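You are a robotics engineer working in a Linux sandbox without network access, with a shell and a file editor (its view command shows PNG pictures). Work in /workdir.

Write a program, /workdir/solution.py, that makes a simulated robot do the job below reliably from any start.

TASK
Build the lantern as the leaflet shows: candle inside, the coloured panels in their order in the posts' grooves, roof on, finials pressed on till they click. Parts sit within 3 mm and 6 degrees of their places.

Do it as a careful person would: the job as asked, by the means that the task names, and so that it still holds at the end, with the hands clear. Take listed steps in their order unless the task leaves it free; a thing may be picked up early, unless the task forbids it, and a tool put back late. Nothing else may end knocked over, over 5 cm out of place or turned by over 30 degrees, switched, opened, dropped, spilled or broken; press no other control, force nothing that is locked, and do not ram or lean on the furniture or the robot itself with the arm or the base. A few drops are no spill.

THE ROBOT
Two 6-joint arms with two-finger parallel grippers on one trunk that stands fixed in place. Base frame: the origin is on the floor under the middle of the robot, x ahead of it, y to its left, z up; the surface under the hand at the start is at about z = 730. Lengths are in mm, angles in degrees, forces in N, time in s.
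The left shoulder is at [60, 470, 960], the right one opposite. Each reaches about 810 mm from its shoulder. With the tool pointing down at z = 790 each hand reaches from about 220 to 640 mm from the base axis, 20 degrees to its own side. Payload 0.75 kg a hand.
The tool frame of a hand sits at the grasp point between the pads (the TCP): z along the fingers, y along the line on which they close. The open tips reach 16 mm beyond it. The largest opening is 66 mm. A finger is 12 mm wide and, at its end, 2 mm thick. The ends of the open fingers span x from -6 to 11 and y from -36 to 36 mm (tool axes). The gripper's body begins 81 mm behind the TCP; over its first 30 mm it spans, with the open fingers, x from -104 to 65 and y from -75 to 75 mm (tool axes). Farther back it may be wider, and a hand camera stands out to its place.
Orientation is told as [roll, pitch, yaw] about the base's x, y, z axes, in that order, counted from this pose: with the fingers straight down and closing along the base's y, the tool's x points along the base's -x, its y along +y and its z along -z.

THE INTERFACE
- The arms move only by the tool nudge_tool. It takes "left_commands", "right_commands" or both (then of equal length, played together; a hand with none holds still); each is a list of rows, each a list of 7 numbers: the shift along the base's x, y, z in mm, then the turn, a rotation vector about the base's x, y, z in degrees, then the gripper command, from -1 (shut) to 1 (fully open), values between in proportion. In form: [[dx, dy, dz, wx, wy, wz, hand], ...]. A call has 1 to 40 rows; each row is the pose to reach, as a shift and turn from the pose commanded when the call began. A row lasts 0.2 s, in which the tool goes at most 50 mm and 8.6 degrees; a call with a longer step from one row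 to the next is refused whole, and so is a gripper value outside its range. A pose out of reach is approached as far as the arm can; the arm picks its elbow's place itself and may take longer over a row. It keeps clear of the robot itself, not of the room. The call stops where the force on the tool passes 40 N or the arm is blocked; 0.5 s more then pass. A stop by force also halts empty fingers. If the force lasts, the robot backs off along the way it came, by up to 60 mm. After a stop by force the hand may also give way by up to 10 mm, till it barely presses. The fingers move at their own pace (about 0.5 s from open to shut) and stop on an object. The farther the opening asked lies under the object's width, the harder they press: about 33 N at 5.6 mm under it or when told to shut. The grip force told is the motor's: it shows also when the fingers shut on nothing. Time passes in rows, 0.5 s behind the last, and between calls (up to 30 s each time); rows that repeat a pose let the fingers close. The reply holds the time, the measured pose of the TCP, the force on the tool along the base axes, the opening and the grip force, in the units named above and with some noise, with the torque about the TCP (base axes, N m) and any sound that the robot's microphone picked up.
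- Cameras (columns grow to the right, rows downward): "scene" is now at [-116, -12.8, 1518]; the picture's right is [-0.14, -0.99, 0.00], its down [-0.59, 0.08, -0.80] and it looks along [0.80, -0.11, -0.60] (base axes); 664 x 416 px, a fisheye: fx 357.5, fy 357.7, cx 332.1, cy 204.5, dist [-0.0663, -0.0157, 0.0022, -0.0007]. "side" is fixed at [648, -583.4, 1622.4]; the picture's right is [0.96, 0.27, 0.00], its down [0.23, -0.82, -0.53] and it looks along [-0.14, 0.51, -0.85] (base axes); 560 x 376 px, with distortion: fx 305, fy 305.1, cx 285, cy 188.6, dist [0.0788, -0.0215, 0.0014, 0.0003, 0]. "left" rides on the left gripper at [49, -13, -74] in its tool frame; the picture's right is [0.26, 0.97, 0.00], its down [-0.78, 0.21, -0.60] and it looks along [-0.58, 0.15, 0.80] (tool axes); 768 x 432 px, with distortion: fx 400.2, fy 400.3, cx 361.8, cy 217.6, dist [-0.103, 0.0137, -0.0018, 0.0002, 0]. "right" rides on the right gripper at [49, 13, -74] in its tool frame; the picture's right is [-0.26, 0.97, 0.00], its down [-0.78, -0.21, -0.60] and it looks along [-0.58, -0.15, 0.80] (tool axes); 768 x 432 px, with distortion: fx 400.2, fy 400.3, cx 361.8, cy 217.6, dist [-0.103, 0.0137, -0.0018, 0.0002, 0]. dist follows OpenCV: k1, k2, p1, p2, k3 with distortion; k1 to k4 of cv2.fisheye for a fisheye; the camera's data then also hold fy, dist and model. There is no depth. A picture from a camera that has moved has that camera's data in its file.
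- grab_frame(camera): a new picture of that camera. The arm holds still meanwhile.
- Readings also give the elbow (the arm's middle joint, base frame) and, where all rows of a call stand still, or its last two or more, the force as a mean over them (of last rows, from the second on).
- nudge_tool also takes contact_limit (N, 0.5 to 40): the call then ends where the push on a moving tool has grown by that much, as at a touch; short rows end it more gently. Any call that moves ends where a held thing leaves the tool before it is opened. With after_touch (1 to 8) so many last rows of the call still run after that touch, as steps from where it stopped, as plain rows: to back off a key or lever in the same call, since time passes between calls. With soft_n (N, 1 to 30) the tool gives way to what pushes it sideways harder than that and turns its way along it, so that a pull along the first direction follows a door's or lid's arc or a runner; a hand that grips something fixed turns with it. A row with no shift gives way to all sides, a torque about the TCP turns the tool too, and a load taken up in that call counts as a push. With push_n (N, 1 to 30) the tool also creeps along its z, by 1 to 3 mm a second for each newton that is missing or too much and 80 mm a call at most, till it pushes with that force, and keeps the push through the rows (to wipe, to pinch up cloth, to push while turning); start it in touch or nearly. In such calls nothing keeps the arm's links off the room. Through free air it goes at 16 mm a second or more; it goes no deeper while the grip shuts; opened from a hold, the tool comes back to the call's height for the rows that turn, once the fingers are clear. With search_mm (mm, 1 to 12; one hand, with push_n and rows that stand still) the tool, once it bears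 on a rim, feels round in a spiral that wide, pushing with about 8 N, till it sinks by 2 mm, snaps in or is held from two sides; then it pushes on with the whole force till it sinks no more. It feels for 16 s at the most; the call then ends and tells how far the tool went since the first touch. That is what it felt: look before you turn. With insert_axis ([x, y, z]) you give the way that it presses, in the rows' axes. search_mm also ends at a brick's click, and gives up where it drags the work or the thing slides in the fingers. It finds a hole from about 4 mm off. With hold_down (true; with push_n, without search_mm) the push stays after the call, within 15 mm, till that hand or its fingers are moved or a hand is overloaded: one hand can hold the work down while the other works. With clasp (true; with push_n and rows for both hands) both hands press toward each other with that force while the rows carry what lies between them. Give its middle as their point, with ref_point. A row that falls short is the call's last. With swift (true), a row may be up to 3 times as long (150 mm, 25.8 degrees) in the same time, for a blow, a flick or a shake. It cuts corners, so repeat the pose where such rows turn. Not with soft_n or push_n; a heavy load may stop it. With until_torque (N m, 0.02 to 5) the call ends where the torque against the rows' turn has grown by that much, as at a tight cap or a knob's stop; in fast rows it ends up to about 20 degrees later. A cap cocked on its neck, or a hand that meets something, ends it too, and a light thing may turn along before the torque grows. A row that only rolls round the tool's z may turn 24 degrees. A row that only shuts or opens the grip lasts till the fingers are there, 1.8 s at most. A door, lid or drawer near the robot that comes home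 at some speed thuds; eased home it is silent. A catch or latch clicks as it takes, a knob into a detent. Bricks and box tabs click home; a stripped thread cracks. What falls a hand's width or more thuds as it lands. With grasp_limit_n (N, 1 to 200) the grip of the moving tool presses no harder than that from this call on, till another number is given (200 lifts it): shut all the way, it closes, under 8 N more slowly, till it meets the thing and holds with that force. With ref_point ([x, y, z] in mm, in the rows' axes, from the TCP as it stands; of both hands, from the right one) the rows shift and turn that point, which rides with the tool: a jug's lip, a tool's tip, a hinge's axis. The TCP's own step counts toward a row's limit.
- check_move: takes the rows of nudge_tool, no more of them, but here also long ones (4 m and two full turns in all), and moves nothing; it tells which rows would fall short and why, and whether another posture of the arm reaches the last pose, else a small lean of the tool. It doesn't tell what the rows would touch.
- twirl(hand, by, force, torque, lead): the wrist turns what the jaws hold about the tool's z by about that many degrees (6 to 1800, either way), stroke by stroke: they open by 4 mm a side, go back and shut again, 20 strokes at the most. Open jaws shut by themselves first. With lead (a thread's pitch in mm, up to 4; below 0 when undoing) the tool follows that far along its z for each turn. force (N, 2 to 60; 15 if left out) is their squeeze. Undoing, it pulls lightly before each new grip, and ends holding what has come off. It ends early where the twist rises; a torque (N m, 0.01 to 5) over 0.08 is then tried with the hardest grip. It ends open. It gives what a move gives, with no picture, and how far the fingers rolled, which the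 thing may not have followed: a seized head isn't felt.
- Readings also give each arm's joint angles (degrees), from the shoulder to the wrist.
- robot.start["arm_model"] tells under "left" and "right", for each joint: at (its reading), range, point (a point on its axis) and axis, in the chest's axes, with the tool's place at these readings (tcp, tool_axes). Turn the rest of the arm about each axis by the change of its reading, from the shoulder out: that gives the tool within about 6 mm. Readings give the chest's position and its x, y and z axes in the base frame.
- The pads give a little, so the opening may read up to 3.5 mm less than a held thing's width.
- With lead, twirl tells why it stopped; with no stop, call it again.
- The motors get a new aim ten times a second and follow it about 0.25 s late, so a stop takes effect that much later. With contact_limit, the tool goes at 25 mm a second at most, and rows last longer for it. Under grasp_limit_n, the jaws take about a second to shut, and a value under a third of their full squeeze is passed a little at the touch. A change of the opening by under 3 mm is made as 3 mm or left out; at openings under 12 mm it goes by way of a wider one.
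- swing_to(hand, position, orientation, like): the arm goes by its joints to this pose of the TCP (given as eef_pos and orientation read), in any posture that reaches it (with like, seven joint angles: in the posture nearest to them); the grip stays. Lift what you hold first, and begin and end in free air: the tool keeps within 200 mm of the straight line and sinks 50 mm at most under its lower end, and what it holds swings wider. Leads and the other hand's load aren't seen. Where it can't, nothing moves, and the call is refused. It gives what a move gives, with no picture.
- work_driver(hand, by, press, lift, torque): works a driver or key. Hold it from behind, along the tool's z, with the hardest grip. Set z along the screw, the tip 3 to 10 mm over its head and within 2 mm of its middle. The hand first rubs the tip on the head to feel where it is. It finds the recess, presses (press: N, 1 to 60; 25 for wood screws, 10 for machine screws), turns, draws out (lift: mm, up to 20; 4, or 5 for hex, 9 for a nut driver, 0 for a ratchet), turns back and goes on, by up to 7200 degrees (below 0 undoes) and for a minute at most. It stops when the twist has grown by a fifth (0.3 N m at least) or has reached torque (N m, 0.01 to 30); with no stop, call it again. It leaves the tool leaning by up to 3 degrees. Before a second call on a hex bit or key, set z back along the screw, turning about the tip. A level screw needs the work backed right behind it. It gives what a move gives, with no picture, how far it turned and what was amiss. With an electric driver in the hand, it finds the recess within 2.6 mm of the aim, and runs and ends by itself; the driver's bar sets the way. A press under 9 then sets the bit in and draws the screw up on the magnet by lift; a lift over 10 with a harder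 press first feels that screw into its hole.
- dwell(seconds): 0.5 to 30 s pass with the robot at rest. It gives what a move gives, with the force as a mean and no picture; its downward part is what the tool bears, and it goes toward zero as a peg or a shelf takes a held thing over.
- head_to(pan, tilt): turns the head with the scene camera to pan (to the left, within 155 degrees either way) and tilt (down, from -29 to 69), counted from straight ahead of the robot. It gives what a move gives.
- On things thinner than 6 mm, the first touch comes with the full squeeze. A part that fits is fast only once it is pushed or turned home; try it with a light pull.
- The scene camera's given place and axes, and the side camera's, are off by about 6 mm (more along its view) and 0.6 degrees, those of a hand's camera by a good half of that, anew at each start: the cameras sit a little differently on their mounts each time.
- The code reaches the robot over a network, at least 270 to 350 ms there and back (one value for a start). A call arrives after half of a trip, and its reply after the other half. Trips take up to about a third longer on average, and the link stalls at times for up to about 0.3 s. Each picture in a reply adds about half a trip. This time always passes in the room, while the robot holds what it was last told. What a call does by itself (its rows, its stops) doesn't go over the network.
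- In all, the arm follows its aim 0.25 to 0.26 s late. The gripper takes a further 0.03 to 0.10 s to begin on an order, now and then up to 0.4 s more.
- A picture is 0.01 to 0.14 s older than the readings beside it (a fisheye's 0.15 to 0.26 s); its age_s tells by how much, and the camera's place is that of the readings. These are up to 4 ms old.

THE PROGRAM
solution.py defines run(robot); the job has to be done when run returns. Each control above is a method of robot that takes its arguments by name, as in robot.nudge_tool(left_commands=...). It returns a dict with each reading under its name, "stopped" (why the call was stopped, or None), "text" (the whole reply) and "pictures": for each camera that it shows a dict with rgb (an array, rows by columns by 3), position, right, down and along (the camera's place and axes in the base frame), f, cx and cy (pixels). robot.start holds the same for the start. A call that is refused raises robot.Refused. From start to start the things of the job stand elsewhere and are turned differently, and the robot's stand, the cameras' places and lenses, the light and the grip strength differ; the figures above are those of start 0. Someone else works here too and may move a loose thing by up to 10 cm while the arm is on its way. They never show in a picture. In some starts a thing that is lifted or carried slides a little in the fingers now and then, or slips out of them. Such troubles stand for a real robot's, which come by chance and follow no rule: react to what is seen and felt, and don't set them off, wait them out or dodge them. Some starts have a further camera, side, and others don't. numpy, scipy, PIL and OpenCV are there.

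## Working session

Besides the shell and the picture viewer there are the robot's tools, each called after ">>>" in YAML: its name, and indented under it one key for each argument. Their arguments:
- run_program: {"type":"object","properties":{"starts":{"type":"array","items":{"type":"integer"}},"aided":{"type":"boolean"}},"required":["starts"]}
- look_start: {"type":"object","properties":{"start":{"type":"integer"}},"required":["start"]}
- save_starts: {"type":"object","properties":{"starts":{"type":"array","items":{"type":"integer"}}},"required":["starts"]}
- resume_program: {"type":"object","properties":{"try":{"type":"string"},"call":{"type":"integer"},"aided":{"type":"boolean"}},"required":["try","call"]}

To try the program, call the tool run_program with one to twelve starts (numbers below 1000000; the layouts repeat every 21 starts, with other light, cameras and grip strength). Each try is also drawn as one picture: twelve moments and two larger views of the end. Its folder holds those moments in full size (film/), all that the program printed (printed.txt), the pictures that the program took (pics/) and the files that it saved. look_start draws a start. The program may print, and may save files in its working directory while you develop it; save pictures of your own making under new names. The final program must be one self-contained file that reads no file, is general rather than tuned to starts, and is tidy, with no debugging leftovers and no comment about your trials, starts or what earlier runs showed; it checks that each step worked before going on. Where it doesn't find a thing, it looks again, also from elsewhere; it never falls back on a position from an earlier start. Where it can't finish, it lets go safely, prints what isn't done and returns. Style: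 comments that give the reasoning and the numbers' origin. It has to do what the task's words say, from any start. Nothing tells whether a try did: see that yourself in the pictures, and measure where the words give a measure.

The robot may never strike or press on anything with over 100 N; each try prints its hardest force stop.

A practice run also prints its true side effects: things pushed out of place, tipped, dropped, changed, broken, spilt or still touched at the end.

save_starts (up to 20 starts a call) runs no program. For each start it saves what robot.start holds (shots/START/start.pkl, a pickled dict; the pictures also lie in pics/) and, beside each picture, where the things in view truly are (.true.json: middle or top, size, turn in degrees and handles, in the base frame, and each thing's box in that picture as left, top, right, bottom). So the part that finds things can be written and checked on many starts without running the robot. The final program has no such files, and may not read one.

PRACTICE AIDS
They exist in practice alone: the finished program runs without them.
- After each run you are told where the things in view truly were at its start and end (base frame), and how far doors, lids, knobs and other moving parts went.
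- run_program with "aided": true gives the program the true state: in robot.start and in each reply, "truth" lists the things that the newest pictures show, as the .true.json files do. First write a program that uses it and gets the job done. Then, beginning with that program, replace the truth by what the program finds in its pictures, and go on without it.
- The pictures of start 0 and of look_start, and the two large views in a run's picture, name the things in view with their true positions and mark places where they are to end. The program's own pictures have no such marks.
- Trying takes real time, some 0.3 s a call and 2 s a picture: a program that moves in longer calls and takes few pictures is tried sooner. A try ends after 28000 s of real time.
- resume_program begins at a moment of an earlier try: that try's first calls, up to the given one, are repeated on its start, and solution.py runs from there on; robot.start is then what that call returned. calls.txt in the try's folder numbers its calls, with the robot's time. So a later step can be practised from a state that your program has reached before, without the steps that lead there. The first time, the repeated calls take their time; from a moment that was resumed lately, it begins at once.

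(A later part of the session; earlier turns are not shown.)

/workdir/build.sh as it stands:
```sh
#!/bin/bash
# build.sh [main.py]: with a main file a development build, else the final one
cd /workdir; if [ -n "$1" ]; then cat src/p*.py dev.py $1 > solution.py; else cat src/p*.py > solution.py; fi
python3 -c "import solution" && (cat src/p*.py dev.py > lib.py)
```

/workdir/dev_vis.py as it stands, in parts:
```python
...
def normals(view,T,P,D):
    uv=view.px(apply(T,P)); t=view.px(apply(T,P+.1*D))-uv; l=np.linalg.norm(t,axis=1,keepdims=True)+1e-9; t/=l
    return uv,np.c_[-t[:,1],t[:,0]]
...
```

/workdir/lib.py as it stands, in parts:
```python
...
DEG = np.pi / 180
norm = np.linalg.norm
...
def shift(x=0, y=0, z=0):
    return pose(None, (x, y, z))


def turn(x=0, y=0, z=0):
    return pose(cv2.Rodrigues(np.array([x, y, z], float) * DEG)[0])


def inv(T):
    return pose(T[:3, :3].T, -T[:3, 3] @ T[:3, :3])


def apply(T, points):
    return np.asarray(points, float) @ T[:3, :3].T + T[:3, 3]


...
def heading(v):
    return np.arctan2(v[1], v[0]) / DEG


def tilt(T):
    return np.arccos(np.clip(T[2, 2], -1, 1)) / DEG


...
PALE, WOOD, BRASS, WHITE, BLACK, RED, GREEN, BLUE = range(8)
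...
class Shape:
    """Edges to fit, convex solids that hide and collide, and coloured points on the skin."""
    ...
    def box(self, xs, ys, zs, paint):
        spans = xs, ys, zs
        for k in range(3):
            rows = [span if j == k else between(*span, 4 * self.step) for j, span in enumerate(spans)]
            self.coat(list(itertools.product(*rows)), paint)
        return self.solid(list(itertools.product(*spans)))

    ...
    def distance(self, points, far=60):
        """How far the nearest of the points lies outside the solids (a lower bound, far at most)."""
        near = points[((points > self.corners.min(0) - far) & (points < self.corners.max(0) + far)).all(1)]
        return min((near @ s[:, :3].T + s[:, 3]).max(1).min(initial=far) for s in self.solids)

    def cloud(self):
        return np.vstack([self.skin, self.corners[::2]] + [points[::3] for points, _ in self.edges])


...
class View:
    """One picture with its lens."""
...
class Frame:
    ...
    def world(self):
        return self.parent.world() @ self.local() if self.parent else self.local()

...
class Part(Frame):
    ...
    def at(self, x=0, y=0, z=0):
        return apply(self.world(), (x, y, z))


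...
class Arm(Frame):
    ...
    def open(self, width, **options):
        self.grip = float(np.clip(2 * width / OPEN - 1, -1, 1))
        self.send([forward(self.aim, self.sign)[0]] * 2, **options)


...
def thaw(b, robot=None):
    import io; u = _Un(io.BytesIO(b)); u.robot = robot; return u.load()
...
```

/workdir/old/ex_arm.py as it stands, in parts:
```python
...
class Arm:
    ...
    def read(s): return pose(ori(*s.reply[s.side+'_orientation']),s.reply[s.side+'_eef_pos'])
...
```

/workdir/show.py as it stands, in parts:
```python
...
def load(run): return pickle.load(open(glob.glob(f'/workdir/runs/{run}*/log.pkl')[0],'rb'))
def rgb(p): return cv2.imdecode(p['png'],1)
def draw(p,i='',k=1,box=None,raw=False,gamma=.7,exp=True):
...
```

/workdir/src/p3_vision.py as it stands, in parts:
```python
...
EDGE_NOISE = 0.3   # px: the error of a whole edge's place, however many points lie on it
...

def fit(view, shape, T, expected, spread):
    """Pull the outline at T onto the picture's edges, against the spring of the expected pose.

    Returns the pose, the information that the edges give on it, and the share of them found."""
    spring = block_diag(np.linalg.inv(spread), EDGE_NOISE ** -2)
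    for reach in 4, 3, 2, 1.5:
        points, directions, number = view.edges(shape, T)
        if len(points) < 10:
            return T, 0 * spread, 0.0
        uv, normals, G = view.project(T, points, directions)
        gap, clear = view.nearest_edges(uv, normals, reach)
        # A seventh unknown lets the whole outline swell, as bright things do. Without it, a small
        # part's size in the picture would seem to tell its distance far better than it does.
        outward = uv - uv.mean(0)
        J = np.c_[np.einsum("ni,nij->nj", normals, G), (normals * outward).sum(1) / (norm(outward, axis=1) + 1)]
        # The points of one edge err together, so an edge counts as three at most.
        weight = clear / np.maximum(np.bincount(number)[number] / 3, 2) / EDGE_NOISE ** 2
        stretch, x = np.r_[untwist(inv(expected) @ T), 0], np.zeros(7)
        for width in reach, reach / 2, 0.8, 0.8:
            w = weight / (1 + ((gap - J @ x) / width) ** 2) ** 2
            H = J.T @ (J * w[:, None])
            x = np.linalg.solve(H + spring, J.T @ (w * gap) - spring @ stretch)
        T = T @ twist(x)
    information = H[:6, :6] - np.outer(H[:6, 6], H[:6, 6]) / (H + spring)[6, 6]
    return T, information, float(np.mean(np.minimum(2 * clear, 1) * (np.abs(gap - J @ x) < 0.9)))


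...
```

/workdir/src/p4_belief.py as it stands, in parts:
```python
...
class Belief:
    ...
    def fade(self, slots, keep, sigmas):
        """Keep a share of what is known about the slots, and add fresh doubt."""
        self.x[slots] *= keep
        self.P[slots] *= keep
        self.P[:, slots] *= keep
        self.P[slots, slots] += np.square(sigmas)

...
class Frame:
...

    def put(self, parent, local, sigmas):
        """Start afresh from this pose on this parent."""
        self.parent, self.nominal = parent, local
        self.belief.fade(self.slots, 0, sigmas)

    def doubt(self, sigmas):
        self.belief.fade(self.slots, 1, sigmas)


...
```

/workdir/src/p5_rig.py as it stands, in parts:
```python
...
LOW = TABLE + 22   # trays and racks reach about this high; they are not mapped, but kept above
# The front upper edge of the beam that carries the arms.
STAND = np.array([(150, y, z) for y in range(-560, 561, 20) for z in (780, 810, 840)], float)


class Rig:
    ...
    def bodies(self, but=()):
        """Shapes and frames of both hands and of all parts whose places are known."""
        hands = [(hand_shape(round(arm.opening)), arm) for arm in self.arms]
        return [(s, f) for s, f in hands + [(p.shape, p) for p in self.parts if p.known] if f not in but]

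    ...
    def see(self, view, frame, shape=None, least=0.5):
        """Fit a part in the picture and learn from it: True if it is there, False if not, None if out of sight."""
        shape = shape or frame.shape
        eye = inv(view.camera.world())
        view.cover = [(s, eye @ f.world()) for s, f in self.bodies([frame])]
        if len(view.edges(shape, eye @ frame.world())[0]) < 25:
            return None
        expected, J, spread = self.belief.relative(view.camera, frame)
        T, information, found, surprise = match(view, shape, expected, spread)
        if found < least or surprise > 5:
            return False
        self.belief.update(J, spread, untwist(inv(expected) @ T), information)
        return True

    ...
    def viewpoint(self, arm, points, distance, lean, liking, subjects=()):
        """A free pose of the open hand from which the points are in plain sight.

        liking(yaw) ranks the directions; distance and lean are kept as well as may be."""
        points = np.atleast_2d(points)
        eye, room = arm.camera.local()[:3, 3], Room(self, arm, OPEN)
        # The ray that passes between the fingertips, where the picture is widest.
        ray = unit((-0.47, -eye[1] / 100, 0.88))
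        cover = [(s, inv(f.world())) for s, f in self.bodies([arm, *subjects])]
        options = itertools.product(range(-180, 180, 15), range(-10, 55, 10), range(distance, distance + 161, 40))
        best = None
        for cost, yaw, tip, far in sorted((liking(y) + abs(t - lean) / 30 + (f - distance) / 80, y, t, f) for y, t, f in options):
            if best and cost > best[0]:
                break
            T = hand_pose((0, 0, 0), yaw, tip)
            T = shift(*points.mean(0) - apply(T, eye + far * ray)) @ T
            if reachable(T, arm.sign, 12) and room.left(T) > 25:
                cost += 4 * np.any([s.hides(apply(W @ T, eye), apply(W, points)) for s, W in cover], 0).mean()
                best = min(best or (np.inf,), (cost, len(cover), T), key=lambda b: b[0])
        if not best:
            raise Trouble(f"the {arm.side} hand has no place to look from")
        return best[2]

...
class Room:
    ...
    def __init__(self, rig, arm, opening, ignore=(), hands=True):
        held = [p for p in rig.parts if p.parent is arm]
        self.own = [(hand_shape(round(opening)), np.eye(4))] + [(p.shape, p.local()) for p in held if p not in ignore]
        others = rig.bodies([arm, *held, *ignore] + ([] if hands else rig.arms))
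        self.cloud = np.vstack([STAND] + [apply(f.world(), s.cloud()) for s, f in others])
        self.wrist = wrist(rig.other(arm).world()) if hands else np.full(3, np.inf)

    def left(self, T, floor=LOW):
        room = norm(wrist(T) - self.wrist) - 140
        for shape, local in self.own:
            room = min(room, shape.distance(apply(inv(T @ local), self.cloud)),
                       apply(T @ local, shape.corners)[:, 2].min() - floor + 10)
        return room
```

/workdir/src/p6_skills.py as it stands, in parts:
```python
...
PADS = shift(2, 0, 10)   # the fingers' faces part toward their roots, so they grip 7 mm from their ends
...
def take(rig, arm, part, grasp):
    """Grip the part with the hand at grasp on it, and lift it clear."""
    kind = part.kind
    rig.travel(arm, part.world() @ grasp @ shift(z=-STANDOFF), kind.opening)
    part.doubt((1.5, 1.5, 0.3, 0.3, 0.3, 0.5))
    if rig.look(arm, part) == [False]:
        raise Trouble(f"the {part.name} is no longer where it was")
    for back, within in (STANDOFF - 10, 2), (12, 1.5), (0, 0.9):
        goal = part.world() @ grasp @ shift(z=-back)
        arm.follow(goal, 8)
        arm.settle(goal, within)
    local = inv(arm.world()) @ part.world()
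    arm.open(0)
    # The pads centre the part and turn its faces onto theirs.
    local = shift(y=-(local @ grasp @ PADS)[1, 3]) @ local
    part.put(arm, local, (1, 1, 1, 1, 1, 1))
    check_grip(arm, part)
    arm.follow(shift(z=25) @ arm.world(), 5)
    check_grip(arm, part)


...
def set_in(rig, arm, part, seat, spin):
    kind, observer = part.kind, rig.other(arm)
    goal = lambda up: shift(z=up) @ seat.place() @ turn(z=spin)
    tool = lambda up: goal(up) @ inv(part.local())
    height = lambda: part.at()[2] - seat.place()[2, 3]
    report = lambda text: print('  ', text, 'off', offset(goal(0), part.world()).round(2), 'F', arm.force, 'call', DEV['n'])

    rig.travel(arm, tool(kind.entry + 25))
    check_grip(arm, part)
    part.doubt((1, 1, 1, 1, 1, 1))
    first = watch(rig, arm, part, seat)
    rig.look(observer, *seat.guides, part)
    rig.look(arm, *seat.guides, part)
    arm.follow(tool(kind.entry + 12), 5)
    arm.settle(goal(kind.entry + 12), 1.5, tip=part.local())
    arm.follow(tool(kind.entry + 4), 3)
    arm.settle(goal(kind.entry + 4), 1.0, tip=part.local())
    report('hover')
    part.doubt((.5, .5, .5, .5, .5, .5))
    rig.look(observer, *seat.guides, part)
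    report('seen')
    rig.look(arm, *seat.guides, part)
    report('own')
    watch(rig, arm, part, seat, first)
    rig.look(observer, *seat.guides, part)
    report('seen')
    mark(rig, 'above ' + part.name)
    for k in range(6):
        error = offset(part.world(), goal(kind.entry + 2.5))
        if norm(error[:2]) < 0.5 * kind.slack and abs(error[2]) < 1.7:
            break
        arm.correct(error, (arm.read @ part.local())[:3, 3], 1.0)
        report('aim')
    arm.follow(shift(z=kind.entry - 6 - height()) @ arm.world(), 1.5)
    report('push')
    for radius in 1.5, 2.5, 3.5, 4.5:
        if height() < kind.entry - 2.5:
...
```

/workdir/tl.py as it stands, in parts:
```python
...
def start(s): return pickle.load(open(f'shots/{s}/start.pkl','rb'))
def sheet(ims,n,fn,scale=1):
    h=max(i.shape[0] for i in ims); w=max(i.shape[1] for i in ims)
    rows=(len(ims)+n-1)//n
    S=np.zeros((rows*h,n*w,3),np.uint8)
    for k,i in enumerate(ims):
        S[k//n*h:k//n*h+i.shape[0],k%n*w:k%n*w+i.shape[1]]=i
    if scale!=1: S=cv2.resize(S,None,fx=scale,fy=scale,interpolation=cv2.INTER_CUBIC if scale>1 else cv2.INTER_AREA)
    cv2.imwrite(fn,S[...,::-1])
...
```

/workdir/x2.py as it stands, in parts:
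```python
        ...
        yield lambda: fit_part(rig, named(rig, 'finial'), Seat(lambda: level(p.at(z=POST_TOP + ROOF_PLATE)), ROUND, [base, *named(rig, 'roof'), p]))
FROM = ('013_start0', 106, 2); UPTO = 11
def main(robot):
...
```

```bash
cd /workdir && cut -c1-150 runs/015_start0/printed.txt | grep -v "base0: True" | head -105; python3 show.py 015 4 6 7 8 25 26 27 28 -n 2 -k 0.9
```

```text
== call 106 t 203: begin post0
  plan post0 left cost 1.4 lean 10 height 95.0 yaws 0 -105 0.8s
   pic 0 post0: True found 0.78 surprise 1.3 n 337 move [ 1.  -1.2 -0.2 -0.3 -0.3 -0.2] [] 0.3s
   pic 0 post1: True found 0.75 surprise 2.8 n 267 move [-1.6 -1.1  1.3  0.3  0.2 -0.4] [] 0.1s
   pic 1 post0: True found 0.79 surprise 1.3 n 282 move [ 1.5 -0.6 -0.2  0.1 -0.2 -0.4] [] 0.2s
  opening 17.0 32.8
   pic 2 post0: True found 0.65 surprise 3.2 n 318 move [ 0.3 -1.8  0.5  0.8 -0.7 -4.2] [] 0.1s
   pic 3 post0: False found 0.69 surprise 6.4 n 295 move [ 0.5  1.9  0.1 -0.6  0.3  2.8] [] 0.1s
   hover off [ 0.28 -0.45 17.74 -0.23 -0.58 -0.22] F [ 0.6 -1.9  2.3] call 127
   pic 4 post0: True found 0.70 surprise 2.7 n 360 move [-0.1 -0.7  0.  -0.   0.5  1.8] [] 0.1s
   seen off [ 0.51  0.21 17.78 -0.36 -1.08  1.59] F [ 0.6 -1.9  2.3] call 128
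   pic 5 post0: False found 0.75 surprise 5.0 n 296 move [ 0.4  2.4  0.4 -0.6 -0.   1.5] [] 0.2s
   own off [ 1.09  2.14 16.78 -0.38 -1.14  1.5 ] F [ 0.6 -1.9  2.3] call 129
   pic 6 post0: True found 0.79 surprise 3.6 n 327 move [ 0.2 -0.5  0.1 -0.7  0.2  1.4] [] 0.1s
   seen off [-0.16  1.96 15.03  0.47 -1.19  3.01] F [-1.3  1.5  1.1] call 131
== call 131 t 252: above post0
   aim off [ 0.73 -0.59 17.7  -0.25 -0.33  0.2 ] F [-6.5  7.7 -0.3] call 132
   aim off [ 0.6  -0.86 16.8  -0.35 -0.31  0.1 ] F [ 2.6 -1.9  2.2] call 133
   aim off [-0.43 -0.23 15.69 -0.22 -0.24  0.19] F [ 1.6 -2.6  1.8] call 134
   aim off [-0.37  0.41 14.89 -0.2  -0.15  0.07] F [ 2.4 -2.6  1.6] call 135
   aim off [-0.17  0.81 14.49 -0.19 -0.15  0.17] F [-2.9  2.7  1.1] call 136
   aim off [-0.07  0.81 14.39 -0.19 -0.15  0.17] F [-3.3  4.1 -0.4] call 137
   push off [ 0.32 -0.13 11.28 -0.32 -0.22 -0.3 ] F [-0.2  2.4  3.5] call 138
   wiggle off [-0.5   0.8   5.97 -0.13  0.03 -0.34] F [-0.7  1.5 -0.3] call 139
   seat off [ 0.04 -0.16 -0.05 -0.28 -0.14 -0.19] F [ 1.2 -0.6  8.3] call 140
   pic 7 post0: True found 0.75 surprise 2.4 n 292 move [-0.7  0.5  0.6 -0.   0.1  0.4] [] 0.1s
   seen off [ 0.54 -0.69  0.45 -0.31 -0.28  0.24] F [ 1.2 -0.6  8.3] call 141
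== call 141 t 267: seated post0
   pic 8 post0: True found 0.79 surprise 1.0 n 339 move [-0.1  0.4  0.   0.4 -0.   1.2] [] 0.2s
   pic 9 post0: True found 0.72 surprise 3.0 n 304 move [ 0.5 -0.4 -0.5 -0.7 -0.6 -0.4] [] 0.1s
  RESULT post0 [ 0.25 -0.54  0.24 -0.07  0.01  1.18] [  50.4   49.5   22.2    0.    -0.1 -178.8]
== call 149 t 284: begin post0
  plan post1 left cost 1.8 lean 20 height 50.0 yaws -90 -15 0.5s
   pic 10 post1: True found 0.80 surprise 2.3 n 394 move [-1.7 -0.4  1.1 -0.4 -0.4  0.1] [] 0.2s
   pic 10 post2: True found 0.87 surprise 1.3 n 240 move [-1.7  0.8  0.3  0.4  0.1  0.5] [] 0.1s
   pic 10 finial2: True found 1.00 surprise 0.9 n 70 move [-0.9 -1.4  0.6 -0.   0.2 -0. ] [] 0.1s
   pic 11 post1: True found 0.88 surprise 0.9 n 372 move [ 0.1  0.1  0.6 -0.1 -0.1 -0. ] [] 0.2s
  opening 17.0 32.6
   pic 12 post1: True found 0.83 surprise 2.3 n 136 move [-2.6 -0.7  2.4 -0.  -0.7  1.3] [] 0.1s
   pic 13 post1: True found 0.70 surprise 2.9 n 279 move [ 2.1 -0.3 -0.4  0.1  0.8 -0.8] [] 0.2s
   hover off [-0.47 -0.65 17.   -0.08  0.15  0.11] F [-0.3  1.3  2. ] call 170
   pic 14 post1: True found 0.84 surprise 1.4 n 161 move [ 0.2  0.6 -0.  -0.1 -0.4  0.4] [] 0.2s
   seen off [-1.04 -0.32 16.98  0.23 -0.05  0.5 ] F [-0.3  1.3  2. ] call 171
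   pic 15 post1: True found 0.75 surprise 3.3 n 279 move [-0.1 -0.4  0.2  0.   0.4 -0.5] [] 0.1s
   own off [-1.08 -0.28 16.52 -0.16 -0.   -0.06] F [-0.3  1.3  2. ] call 172
   pic 16 post1: True found 0.74 surprise 3.5 n 174 move [ 0.9 -0.3 -0.8 -0.   0.2 -0.1] [] 0.0s
   seen off [-1.41 -0.07 15.03 -0.22  0.1  -0.19] F [-0.5  1.8  0.9] call 174
== call 174 t 335: above post1
   aim off [-0.18  0.19 15.53 -0.13  0.07 -0.36] F [-5.3 10.7  0.7] call 175
   push off [ 0.72 -1.5  12.63 -0.58 -0.1  -0.39] F [-0.9  0.3  7.6] call 176
   wiggle off [ 1.34 -1.67 12.52 -0.55 -0.32 -0.36] F [-2.3  2.4  7.4] call 177
   wiggle off [ 0.78  0.31  3.07 -0.12  0.07 -0.25] F [ 2.7 -7.4  1.4] call 178
   seat off [ 1.03 -0.42  1.87 -0.33  0.04 -0.31] F [-1.5  0.3  2.7] call 179
   pic 17 post1: True found 0.72 surprise 1.4 n 144 move [-0.   0.2 -0.4  0.1 -0.  -0. ] [] 0.0s
   seen off [ 0.73 -0.39  1.52 -0.32  0.06 -0.34] F [-1.5  0.3  2.7] call 180
== call 180 t 348: seated post1
   pic 18 post1: True found 0.75 surprise 0.6 n 291 move [-0.1 -0.1 -0.8  0.3  0.1  0.3] [] 0.2s
   pic 19 post1: True found 0.88 surprise 3.2 n 374 move [-0.3 -0.5  0.7 -0.8 -0.3 -0.7] [] 0.1s
  RESULT post1 [ 0.82  0.23  0.56 -0.11 -0.43 -0.74] [ 50.7 -49.6  22.6  -0.3  -0.3  89.3]
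== call 188 t 366: begin post0
  plan post2 left cost 2.4 lean 25 height 95.0 yaws 0 -15 0.3s
   pic 20 post2: True found 0.85 surprise 1.4 n 248 move [-1.8 -1.2 -0.4 -0.3  0.   0.1] [] 0.2s
   pic 20 post3: True found 0.83 surprise 1.1 n 193 move [ 0.2 -2.4  0.2  0.1  0.2 -0.2] [] 0.1s
   pic 20 finial2: not in view
   pic 20 finial3: not in view
   pic 21 post2: True found 0.94 surprise 1.6 n 172 move [ 0.5 -0.2 -1.  -0.1 -0.2 -0.2] [] 0.2s
  opening 17.0 32.7
   pic 22 post2: True found 1.00 surprise 1.7 n 231 move [-1.8 -1.7  1.6 -0.1  0.2  0.5] [] 0.1s
   pic 23 post2: True found 0.85 surprise 1.6 n 168 move [ 0.5  0.3 -0.3 -0.4  0.1 -0.2] [] 0.1s
   hover off [-0.21 -0.33 16.79  0.18 -0.03  0.12] F [-1.8  9.5  0.4] call 214
   pic 24 post2: True found 0.97 surprise 1.1 n 277 move [ 0.1  0.6  0.2  0.2 -0.1  0.3] [] 0.2s
   seen off [ 0.02  0.14 17.05  0.39 -0.15  0.42] F [-1.8  9.5  0.4] call 215
   pic 25 post2: True found 0.84 surprise 1.5 n 168 move [ 0.2 -0.1  0.1 -0.1  0.  -0.4] [] 0.1s
   own off [-0.25  0.07 16.72  0.3  -0.18  0.04] F [-1.8  9.5  0.4] call 216
   pic 26 base0: False found 0.01 surprise 0.6 n 522 move [-0.8  0.3 -0.7 -0.   0.1  0.1] [] 0.2s
   pic 26 post2: False found 0.31 surprise 0.3 n 175 move [ 0.3  0.  -0.2  0.   0.  -0. ] [] 0.1s
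   seen off [-0.06 -1.17 17.36  0.26 -0.19  0.02] F [0.1 4.8 1.5] call 218
== call 218 t 420: above post2
   aim off [ 0.55 -0.97 16.76  0.26 -0.19  0.13] F [ 0.3 -3.2  2. ] call 219
   aim off [-0.15  0.64 14.33  0.38 -0.13  0.17] F [ 0.5 -2.8  1.3] call 220
   aim off [-0.25  0.64 14.23  0.38 -0.13  0.17] F [-0.7  6.  -0.7] call 221
   aim off [ 0.11  1.08 14.82  0.63 -0.22 -0.1 ] F [-1.9  6.9 -0.7] call 222
   aim off [ 0.72 -0.73 16.42  0.34 -0.22 -0.03] F [-1.8  9.  -0.2] call 223
   aim off [ 0.26 -1.28 16.62  0.25 -0.19  0.03] F [0.7 1.4 0.3] call 224
   push off [-0.27 -1.33  8.57  0.29 -0.1   0.04] F [ 0.8 -1.1  2.8] call 225
   seat off [ 1.35 -2.84  1.43 -0.05 -0.52 -0.11] F [-0.7 -1.  12.5] call 226
   pic 27 base0: False found 0.01 surprise 0.8 n 509 move [-1.1  0.5 -0.9 -0.   0.1  0.1] [] 0.3s
   pic 27 post2: False found 0.17 surprise 0.2 n 137 move [-0.1  0.2 -0.  -0.   0.   0. ] [] 0.1s
   seen off [ 1.35 -2.84  1.43 -0.05 -0.52 -0.11] F [-0.7 -1.  12.5] call 227
== call 227 t 432: seated post2
   pic 28 base0: False found 0.01 surprise 0.1 n 497 move [ 0.1  0.   0.2  0.  -0.  -0. ] [] 0.2s
   pic 28 post2: False found 0.44 surprise 1.4 n 203 move [-0.5  1.6 -0.4 -0.6  0.9  0.4] [] 0.1s
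   pic 29 post2: True found 0.94 surprise 2.3 n 173 move [-1.   1.9 -1.1 -0.1  0.5 -0.3] [] 0.1s
  RESULT post2 [ 0.93 -0.87  0.32  0.   -0.32 -0.59] [-48.9 -50.6  22.3   0.1  -0.3  -0.6]
Traceback (most recent call last):
  File "solution.py", line 1136, in run
    try: main(Recorder(robot))
         ~~~~^^^^^^^^^^^^^^^^^
  File "solution.py", line 1214, in main
    step()
    ~~~~^^
  File "solution.py", line 1199, in <lambda>
    yield lambda: fit_part(rig, named(rig, 'post'), Seat(lambda: base.world() @ shift(50 * c[0], 50 * c[1], BASE_TOP) @ turn(z=180 - 90 * k), [0], [ba
                  ~~~~~~~~^^^^^^^^^^^^^^^^^^^^^^^^^^^^^^^^^^^^^^^^^^^^^^^^^^^^^^^^^^^^^^^^^^^^^^^^^^^^^^^^^^^^^^^^^^^^^^^^^^^^^^^^^^^^^^^^^^^^^^^^^^^^
  File "solution.py", line 1191, in fit_part
```

View /workdir/v/a.png

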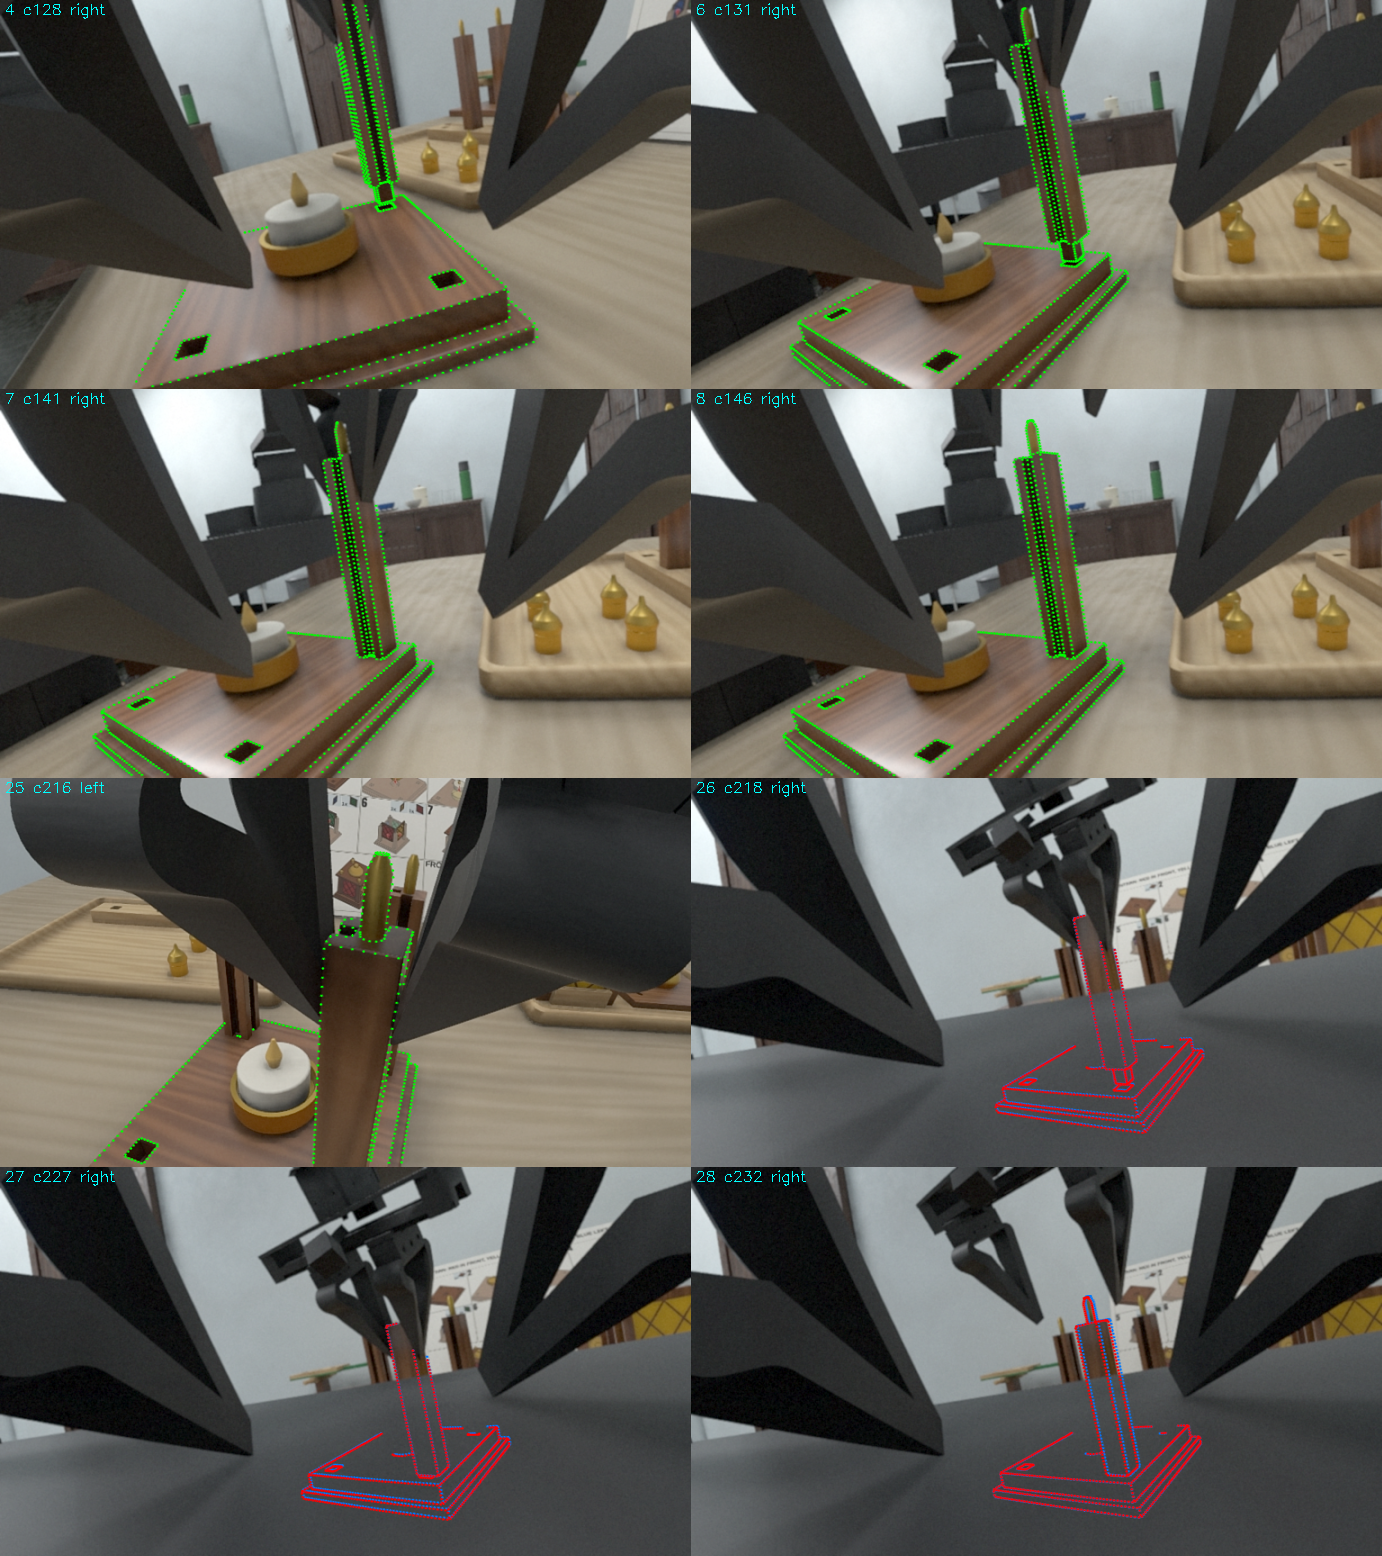

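```bash
cd /workdir && cat > q.py <<'E'
from lib import *
import show
def rays(run,i,uv):
    L=show.load(run); p=L['pics'][i]; rig=thaw(p['state']); v=View(dict(p['meta'],rgb=show.rgb(p)))
    cam=getattr(rig,p['cam'][0]).camera.world()
    uv=np.array([767,431])-np.array(uv,float)
    K=np.array([[v.focal[0],0,v.centre[0]],[0,v.focal[1],v.centre[1]],[0,0,1]])
    xy=cv2.undistortPoints(uv[:,None],K,v.dist)[:,0]
    d=np.c_[xy,np.ones(len(xy))]@cam[:3,:3].T
    return cam[:3,3],d
for run,i,uv in (('015',26,[(10,304),(454,235),(760,208)]),('013',17,[(175,297),(260,362),(345,430)]),('015',4,[(55,290),(30,350),(8,405)])):
    o,d=rays(run,i,uv); print(o)
    for z in (760,780,800,820,840): print(z,[(o+r*(z-o[2])/r[2])[:2].round() for r in d])
s=pickle.load(open('shots/0/start.pkl','rb')); print(s.keys()); print(s['arm_model'].keys())
E
python3 q.py; python3 - <<'E'
import cv2,numpy as np
a=cv2.imread('/workdir/start0/pics/000_side.png'); a=cv2.resize((255*(a/255.)**.6).astype(np.uint8),None,fx=2,fy=2,interpolation=cv2.INTER_CUBIC)
cv2.imwrite('/workdir/v/a.png',a)
E
```

```text
[  -5.94 -113.68  858.24]
760 [array([ 939., 2801.]), array([799., 135.]), array([ 550., -320.])]
780 [array([ 746., 2208.]), array([635.,  85.]), array([ 437., -278.])]
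800 [array([ 554., 1614.]), array([471.,  34.]), array([ 323., -236.])]
820 [array([ 362., 1021.]), array([307., -17.]), array([ 210., -194.])]
840 [array([169., 428.]), array([144., -67.]), array([  97., -152.])]
[ 152.28 -188.11  915.79]
760 [array([163., 119.]), array([184.,   2.]), array([194., -70.])]
780 [array([162.,  80.]), array([180., -22.]), array([188., -85.])]
800 [array([160.,  40.]), array([176., -47.]), array([ 183., -100.])]
820 [array([159.,   1.]), array([172., -71.]), array([ 178., -115.])]
840 [array([158., -39.]), array([168., -96.]), array([ 172., -130.])]
[ 276.32 -166.17  829.97]
760 [array([154., 121.]), array([173.,  30.]), array([183., -16.])]
780 [array([189.,  39.]), array([203., -26.]), array([210., -59.])]
800 [array([224., -43.]), array([232., -82.]), array([ 236., -102.])]
820 [array([ 259., -125.]), array([ 262., -138.]), array([ 263., -145.])]
840 [array([ 294., -207.]), array([ 291., -194.]), array([ 290., -188.])]
dict_keys(['stopped', 'text', 'time', 'left_eef_pos', 'left_orientation', 'left_contact_force', 'left_wrist_torque', 'left_opening', 'left_finger_force', 'left_joint angles', 'left_elbow', 'right_eef_pos', 'right_orientation', 'right_contact_force', 'right_wrist_torque', 'right_opening', 'right_finger_force', 'right_joint angles', 'right_elbow', 'chest position', 'chest axes', 'head pan, tilt', 'pictures', 'arm_model'])
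dict_keys(['left', 'right'])
```

View /workdir/v/a.png

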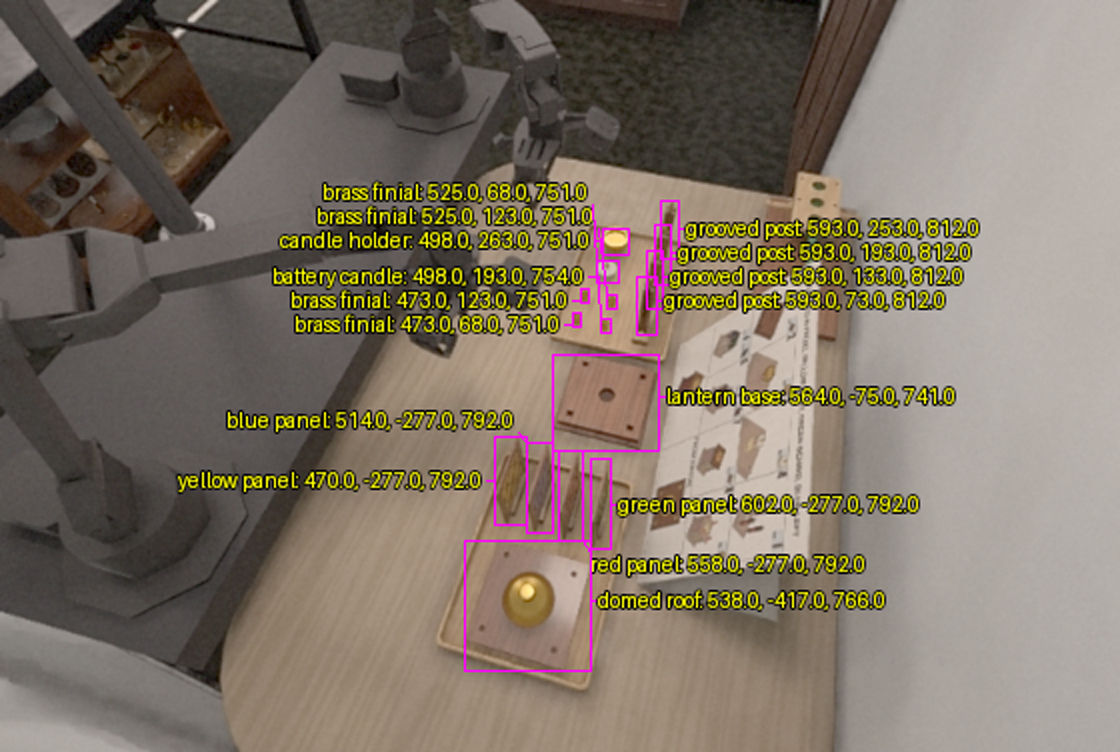

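```bash
cd /workdir && cat > q.py <<'E'
from show import *
P=load('015')['pics']
ims=[]
for i,b in ((4,(370,130,480,250)),(6,(365,190,475,310)),(14,None),(24,None)):
    if b is None:
        d=[f for f in P[i]['fits'] if f['name'].startswith('post')][0]; U=[767,431]-d['uv']; c=U[U[:,1].argmax()].astype(int); b=(c[0]-55,c[1]-90,c[0]+55,c[1]+30)
    k=3.4
    ims+= [draw(P[i],i,k,b,True,.5),draw(P[i],i,k,b,gamma=.5)]
sheet(ims,4,'v/a.png')
E
python3 q.py
```

```text
(no output)
```

View /workdir/v/a.png

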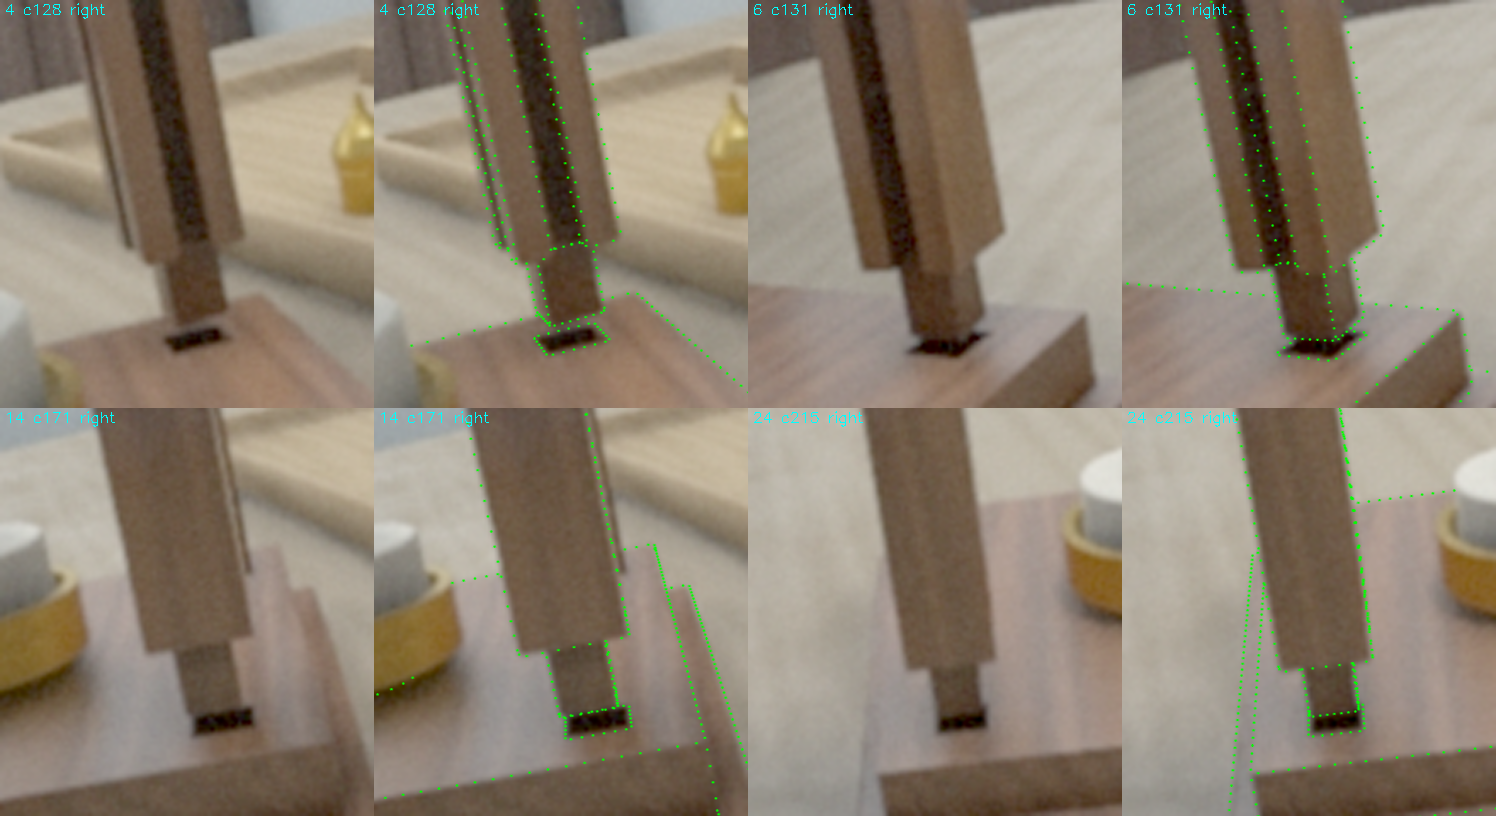

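```bash
cd /workdir && cat > q.py <<'E'
from lib import *
from show import *
P=load('015')['pics']
for i in (2,4,6,7,12,14,16,22,24):
    rig=thaw(P[i]['state']); h=[p for p in rig.parts if p.parent is rig.left][0]
    t=min([t for t in P[i]['truth'] if 'post' in t['name']],key=lambda t:norm(t['centre']-h.at(z=60)))
    print(i,t['centre'],t['yaw'],t['tilt'],h.at(z=60.5).round(1),round(heading(h.world()[:3,0]),1),round(tilt(h.world()),1))
ims=[]
P=load('015')['pics']
for i,b,k in ((1,(300,0,520,260),2.5),(11,(280,0,500,260),2.5),(25,(320,60,480,250),3.4),(13,(280,0,500,260),2.5),(10,(250,60,470,320),2.5),(19,(280,0,500,260),2.5)):
    ims+= [draw(P[i],i,k*.9,b,True,.5)]
sheet(ims,3,'v/a.png')
E
python3 q.py
```

```text
2 [376.0, 34.0, 859.0] 165.0 1 [374.1  33.2 858.4] 165.1 0.8
4 [373.0, 34.0, 830.0] 169.0 1 [372.1  35.3 829.9] 165.2 0.7
6 [373.0, 36.0, 827.0] 170.0 1 [371.5  37.2 827.1] 167.0 1.0
7 [374.0, 34.0, 813.0] 166.0 0 [372.4  35.6 812.1] 165.2 0.4
12 [346.0, -63.0, 863.0] 74.0 3 [343.9 -63.3 861.2] 74.1 2.7
14 [349.0, -63.0, 829.0] 75.0 0 [347.2 -62.3 828.8] 75.5 0.1
16 [348.0, -62.0, 827.0] 75.0 0 [346.2 -62.1 826.9] 75.3 0.0
22 [252.0, -41.0, 863.0] -14.0 1 [252.4 -40.5 861.5] -14.3 1.2
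24 [252.0, -37.0, 829.0] -15.0 0 [250.8 -37.4 828.4] -14.5 0.3
```

View /workdir/v/a.png

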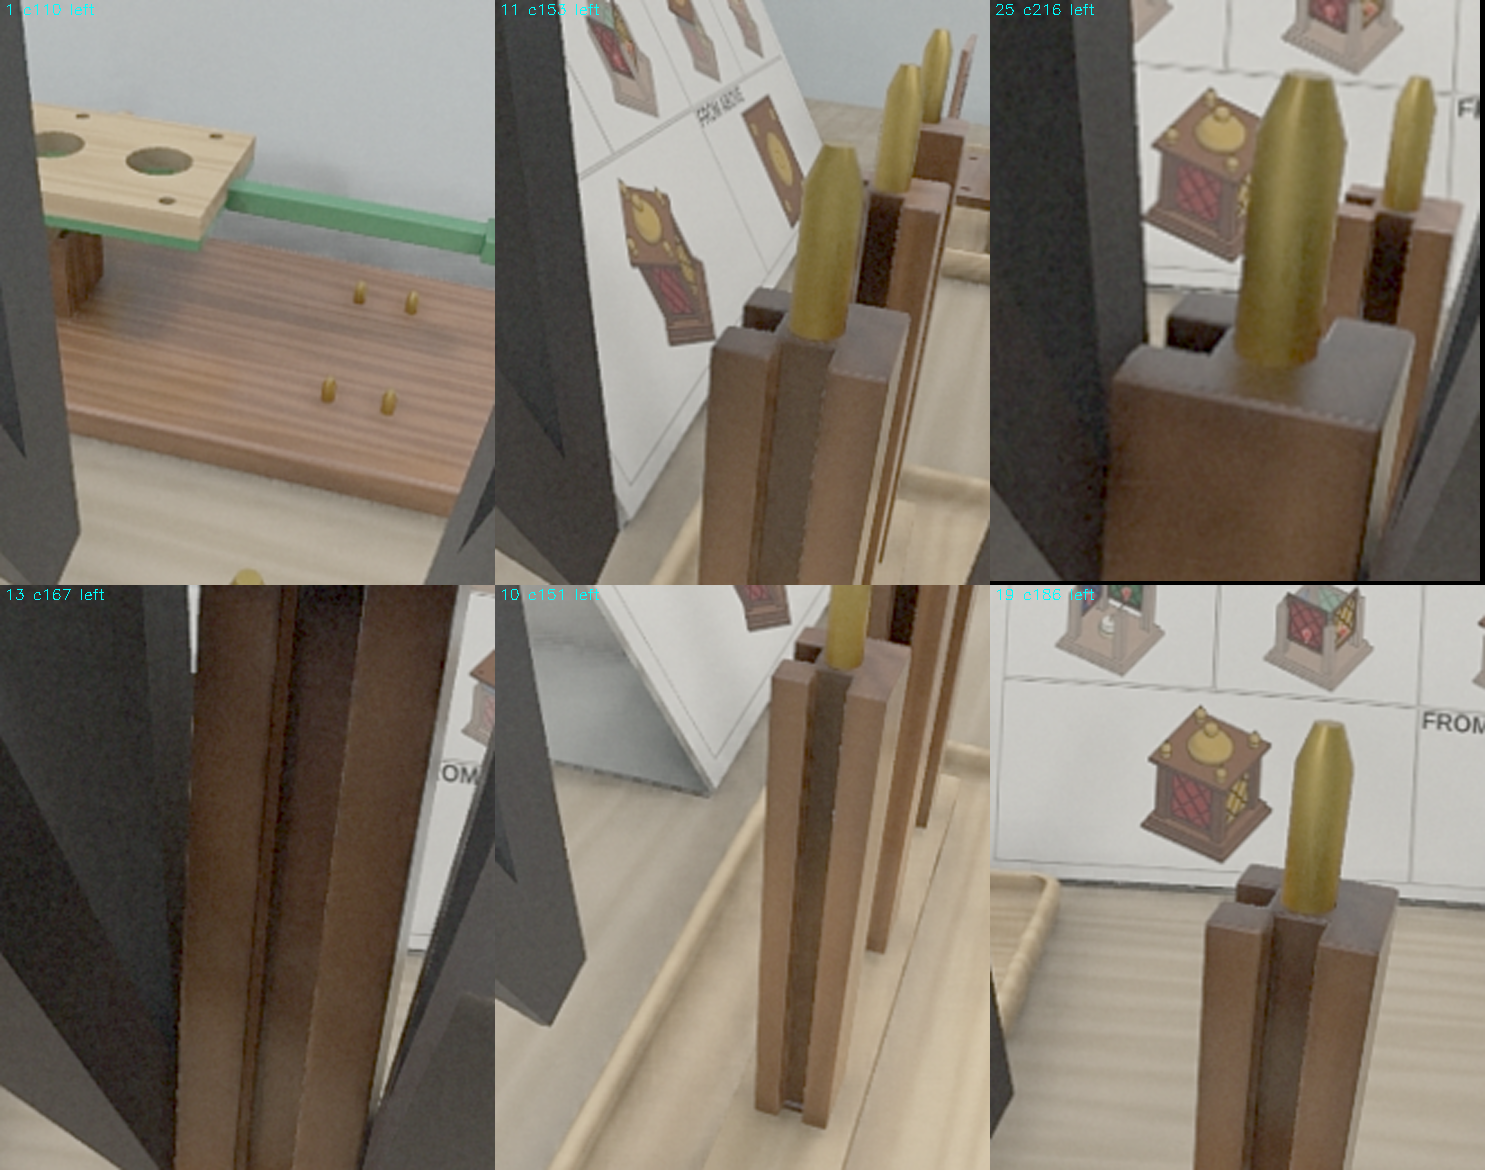

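```bash
cd /workdir
python3 - <<'E'
s=open('src/p3_vision.py').read()
s=s.replace("""        weight = clear / np.maximum(np.bincount(number)[number] / 3, 2) / EDGE_NOISE ** 2
""","""        weight = clear / np.maximum(np.bincount(number)[number] / 3, 2) / (EDGE_NOISE ** 2 + mixup(uv, normals) ** 2)
""")
s=s.replace("def fit(view,",'''def mixup(uv, normals):
    """How far an edge may seem off because a parallel one runs within 3.5 px of it."""
    across, along = (n @ uv.T - (n * uv).sum(1, keepdims=True) for n in (normals, normals[:, ::-1] * (1, -1)))
    beside = (np.abs(across) < 3.5) & (np.abs(along) < 5) & (np.abs(normals @ normals.T) > 0.97)
    return np.abs(across * beside).max(1) / 2


def fit(view,''')
open('src/p3_vision.py','w').write(s)

s=open('src/p4_belief.py').read()
s=s.replace('''    def put(self, parent, local, sigmas):
        """Start afresh from this pose on this parent."""
        self.parent, self.nominal = parent, local
        self.belief.fade(self.slots, 0, sigmas)

    def doubt(self, sigmas):
        self.belief.fade(self.slots, 1, sigmas)
''','''    def put(self, parent, local, sigmas, about=np.eye(4)):
        """Start afresh from this pose on this parent."""
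        self.parent, self.nominal = parent, local
        self.belief.fade(self.slots, 0, np.zeros(6))
        self.doubt(sigmas, about)

    def doubt(self, sigmas, about=np.eye(4)):
        """Allow for shifts along and turns about the axes of a pose in this frame."""
        R = about[:3, :3]
        A = np.block([[R, np.cross(about[:3, 3], R.T).T * DEG], [0 * R, R]]) * sigmas
        self.belief.P[np.ix_(self.slots, self.slots)] += A @ A.T
''')
open('src/p4_belief.py','w').write(s)

s=open('src/p5_rig.py').read()
s=s.replace('''# The front upper edge of the beam that carries the arms.
STAND = np.array([(150, y, z) for y in range(-560, 561, 20) for z in (780, 810, 840)], float)
''','''DECK_FRONT, DECK_TOP = 168, 840   # the slab that carries the arms
DECK = Shape(50).box((-400, DECK_FRONT), (-600, 600), (700, DECK_TOP), BLACK)
''')
s=s.replace("cover = [(s, inv(f.world())) for s, f in self.bodies([arm, *subjects])]","cover = [(s, inv(f.world())) for s, f in self.bodies([arm, *subjects])] + [(DECK, np.eye(4))]")
s=s.replace("view.cover = [(s, eye @ f.world()) for s, f in self.bodies([frame])]","view.cover = [(s, eye @ f.world()) for s, f in self.bodies([frame])] + [(DECK, eye)]")
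s=s.replace("np.vstack([STAND] + [apply(f.world(), s.cloud()) for s, f in others])","np.vstack([apply(f.world(), s.cloud()) for s, f in others])")
s=s.replace("""            room = min(room, shape.distance(apply(inv(T @ local), self.cloud)),
                       apply(T @ local, shape.corners)[:, 2].min() - floor + 10)""","""            x, _, z = apply(T @ local, shape.corners).T
            room = min(room, shape.distance(apply(inv(T @ local), self.cloud)), z.min() - floor + 10,
                       np.maximum(x - DECK_FRONT, z - DECK_TOP - 20).min())""")
open('src/p5_rig.py','w').write(s)

s=open('src/p6_skills.py').read()
s=s.replace("""    local = shift(y=-(local @ grasp @ PADS)[1, 3]) @ local
    part.put(arm, local, (1, 1, 1, 1, 1, 1))
""","""    local = PADS @ turn(*np.cross((local @ grasp)[:3, 1], (0, 1, 0)) / DEG) @ inv(PADS) @ local
    local = shift(y=-(local @ grasp @ PADS)[1, 3]) @ local
    part.put(arm, local, (1.5, 0.5, 1.5, 1, 1.5, 0.5), inv(local) @ PADS)
""")
s=s.replace("    part.doubt((1, 1, 1, 1, 1, 1))\n","    part.doubt((1, 0.1, 1, 0.5, 1, 0.1), inv(part.local()) @ PADS)\n")
s=s.replace("    part.doubt((.5, .5, .5, .5, .5, .5))\n","    part.doubt((.5, .1, .5, .2, .5, .1), inv(part.local()) @ PADS)\n")
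s=s.replace("for k in range(6):\n        error","for k in range(4):\n        error")
open('src/p6_skills.py','w').write(s)
s=open('x2.py').read()
s=s.replace("FROM = ('013_start0', 106, 2)","FROM = ('015_start0', 188, 4)")
open('x2.py','w').write(s)
E
./build.sh x2.py
```

```text
(no output)
```

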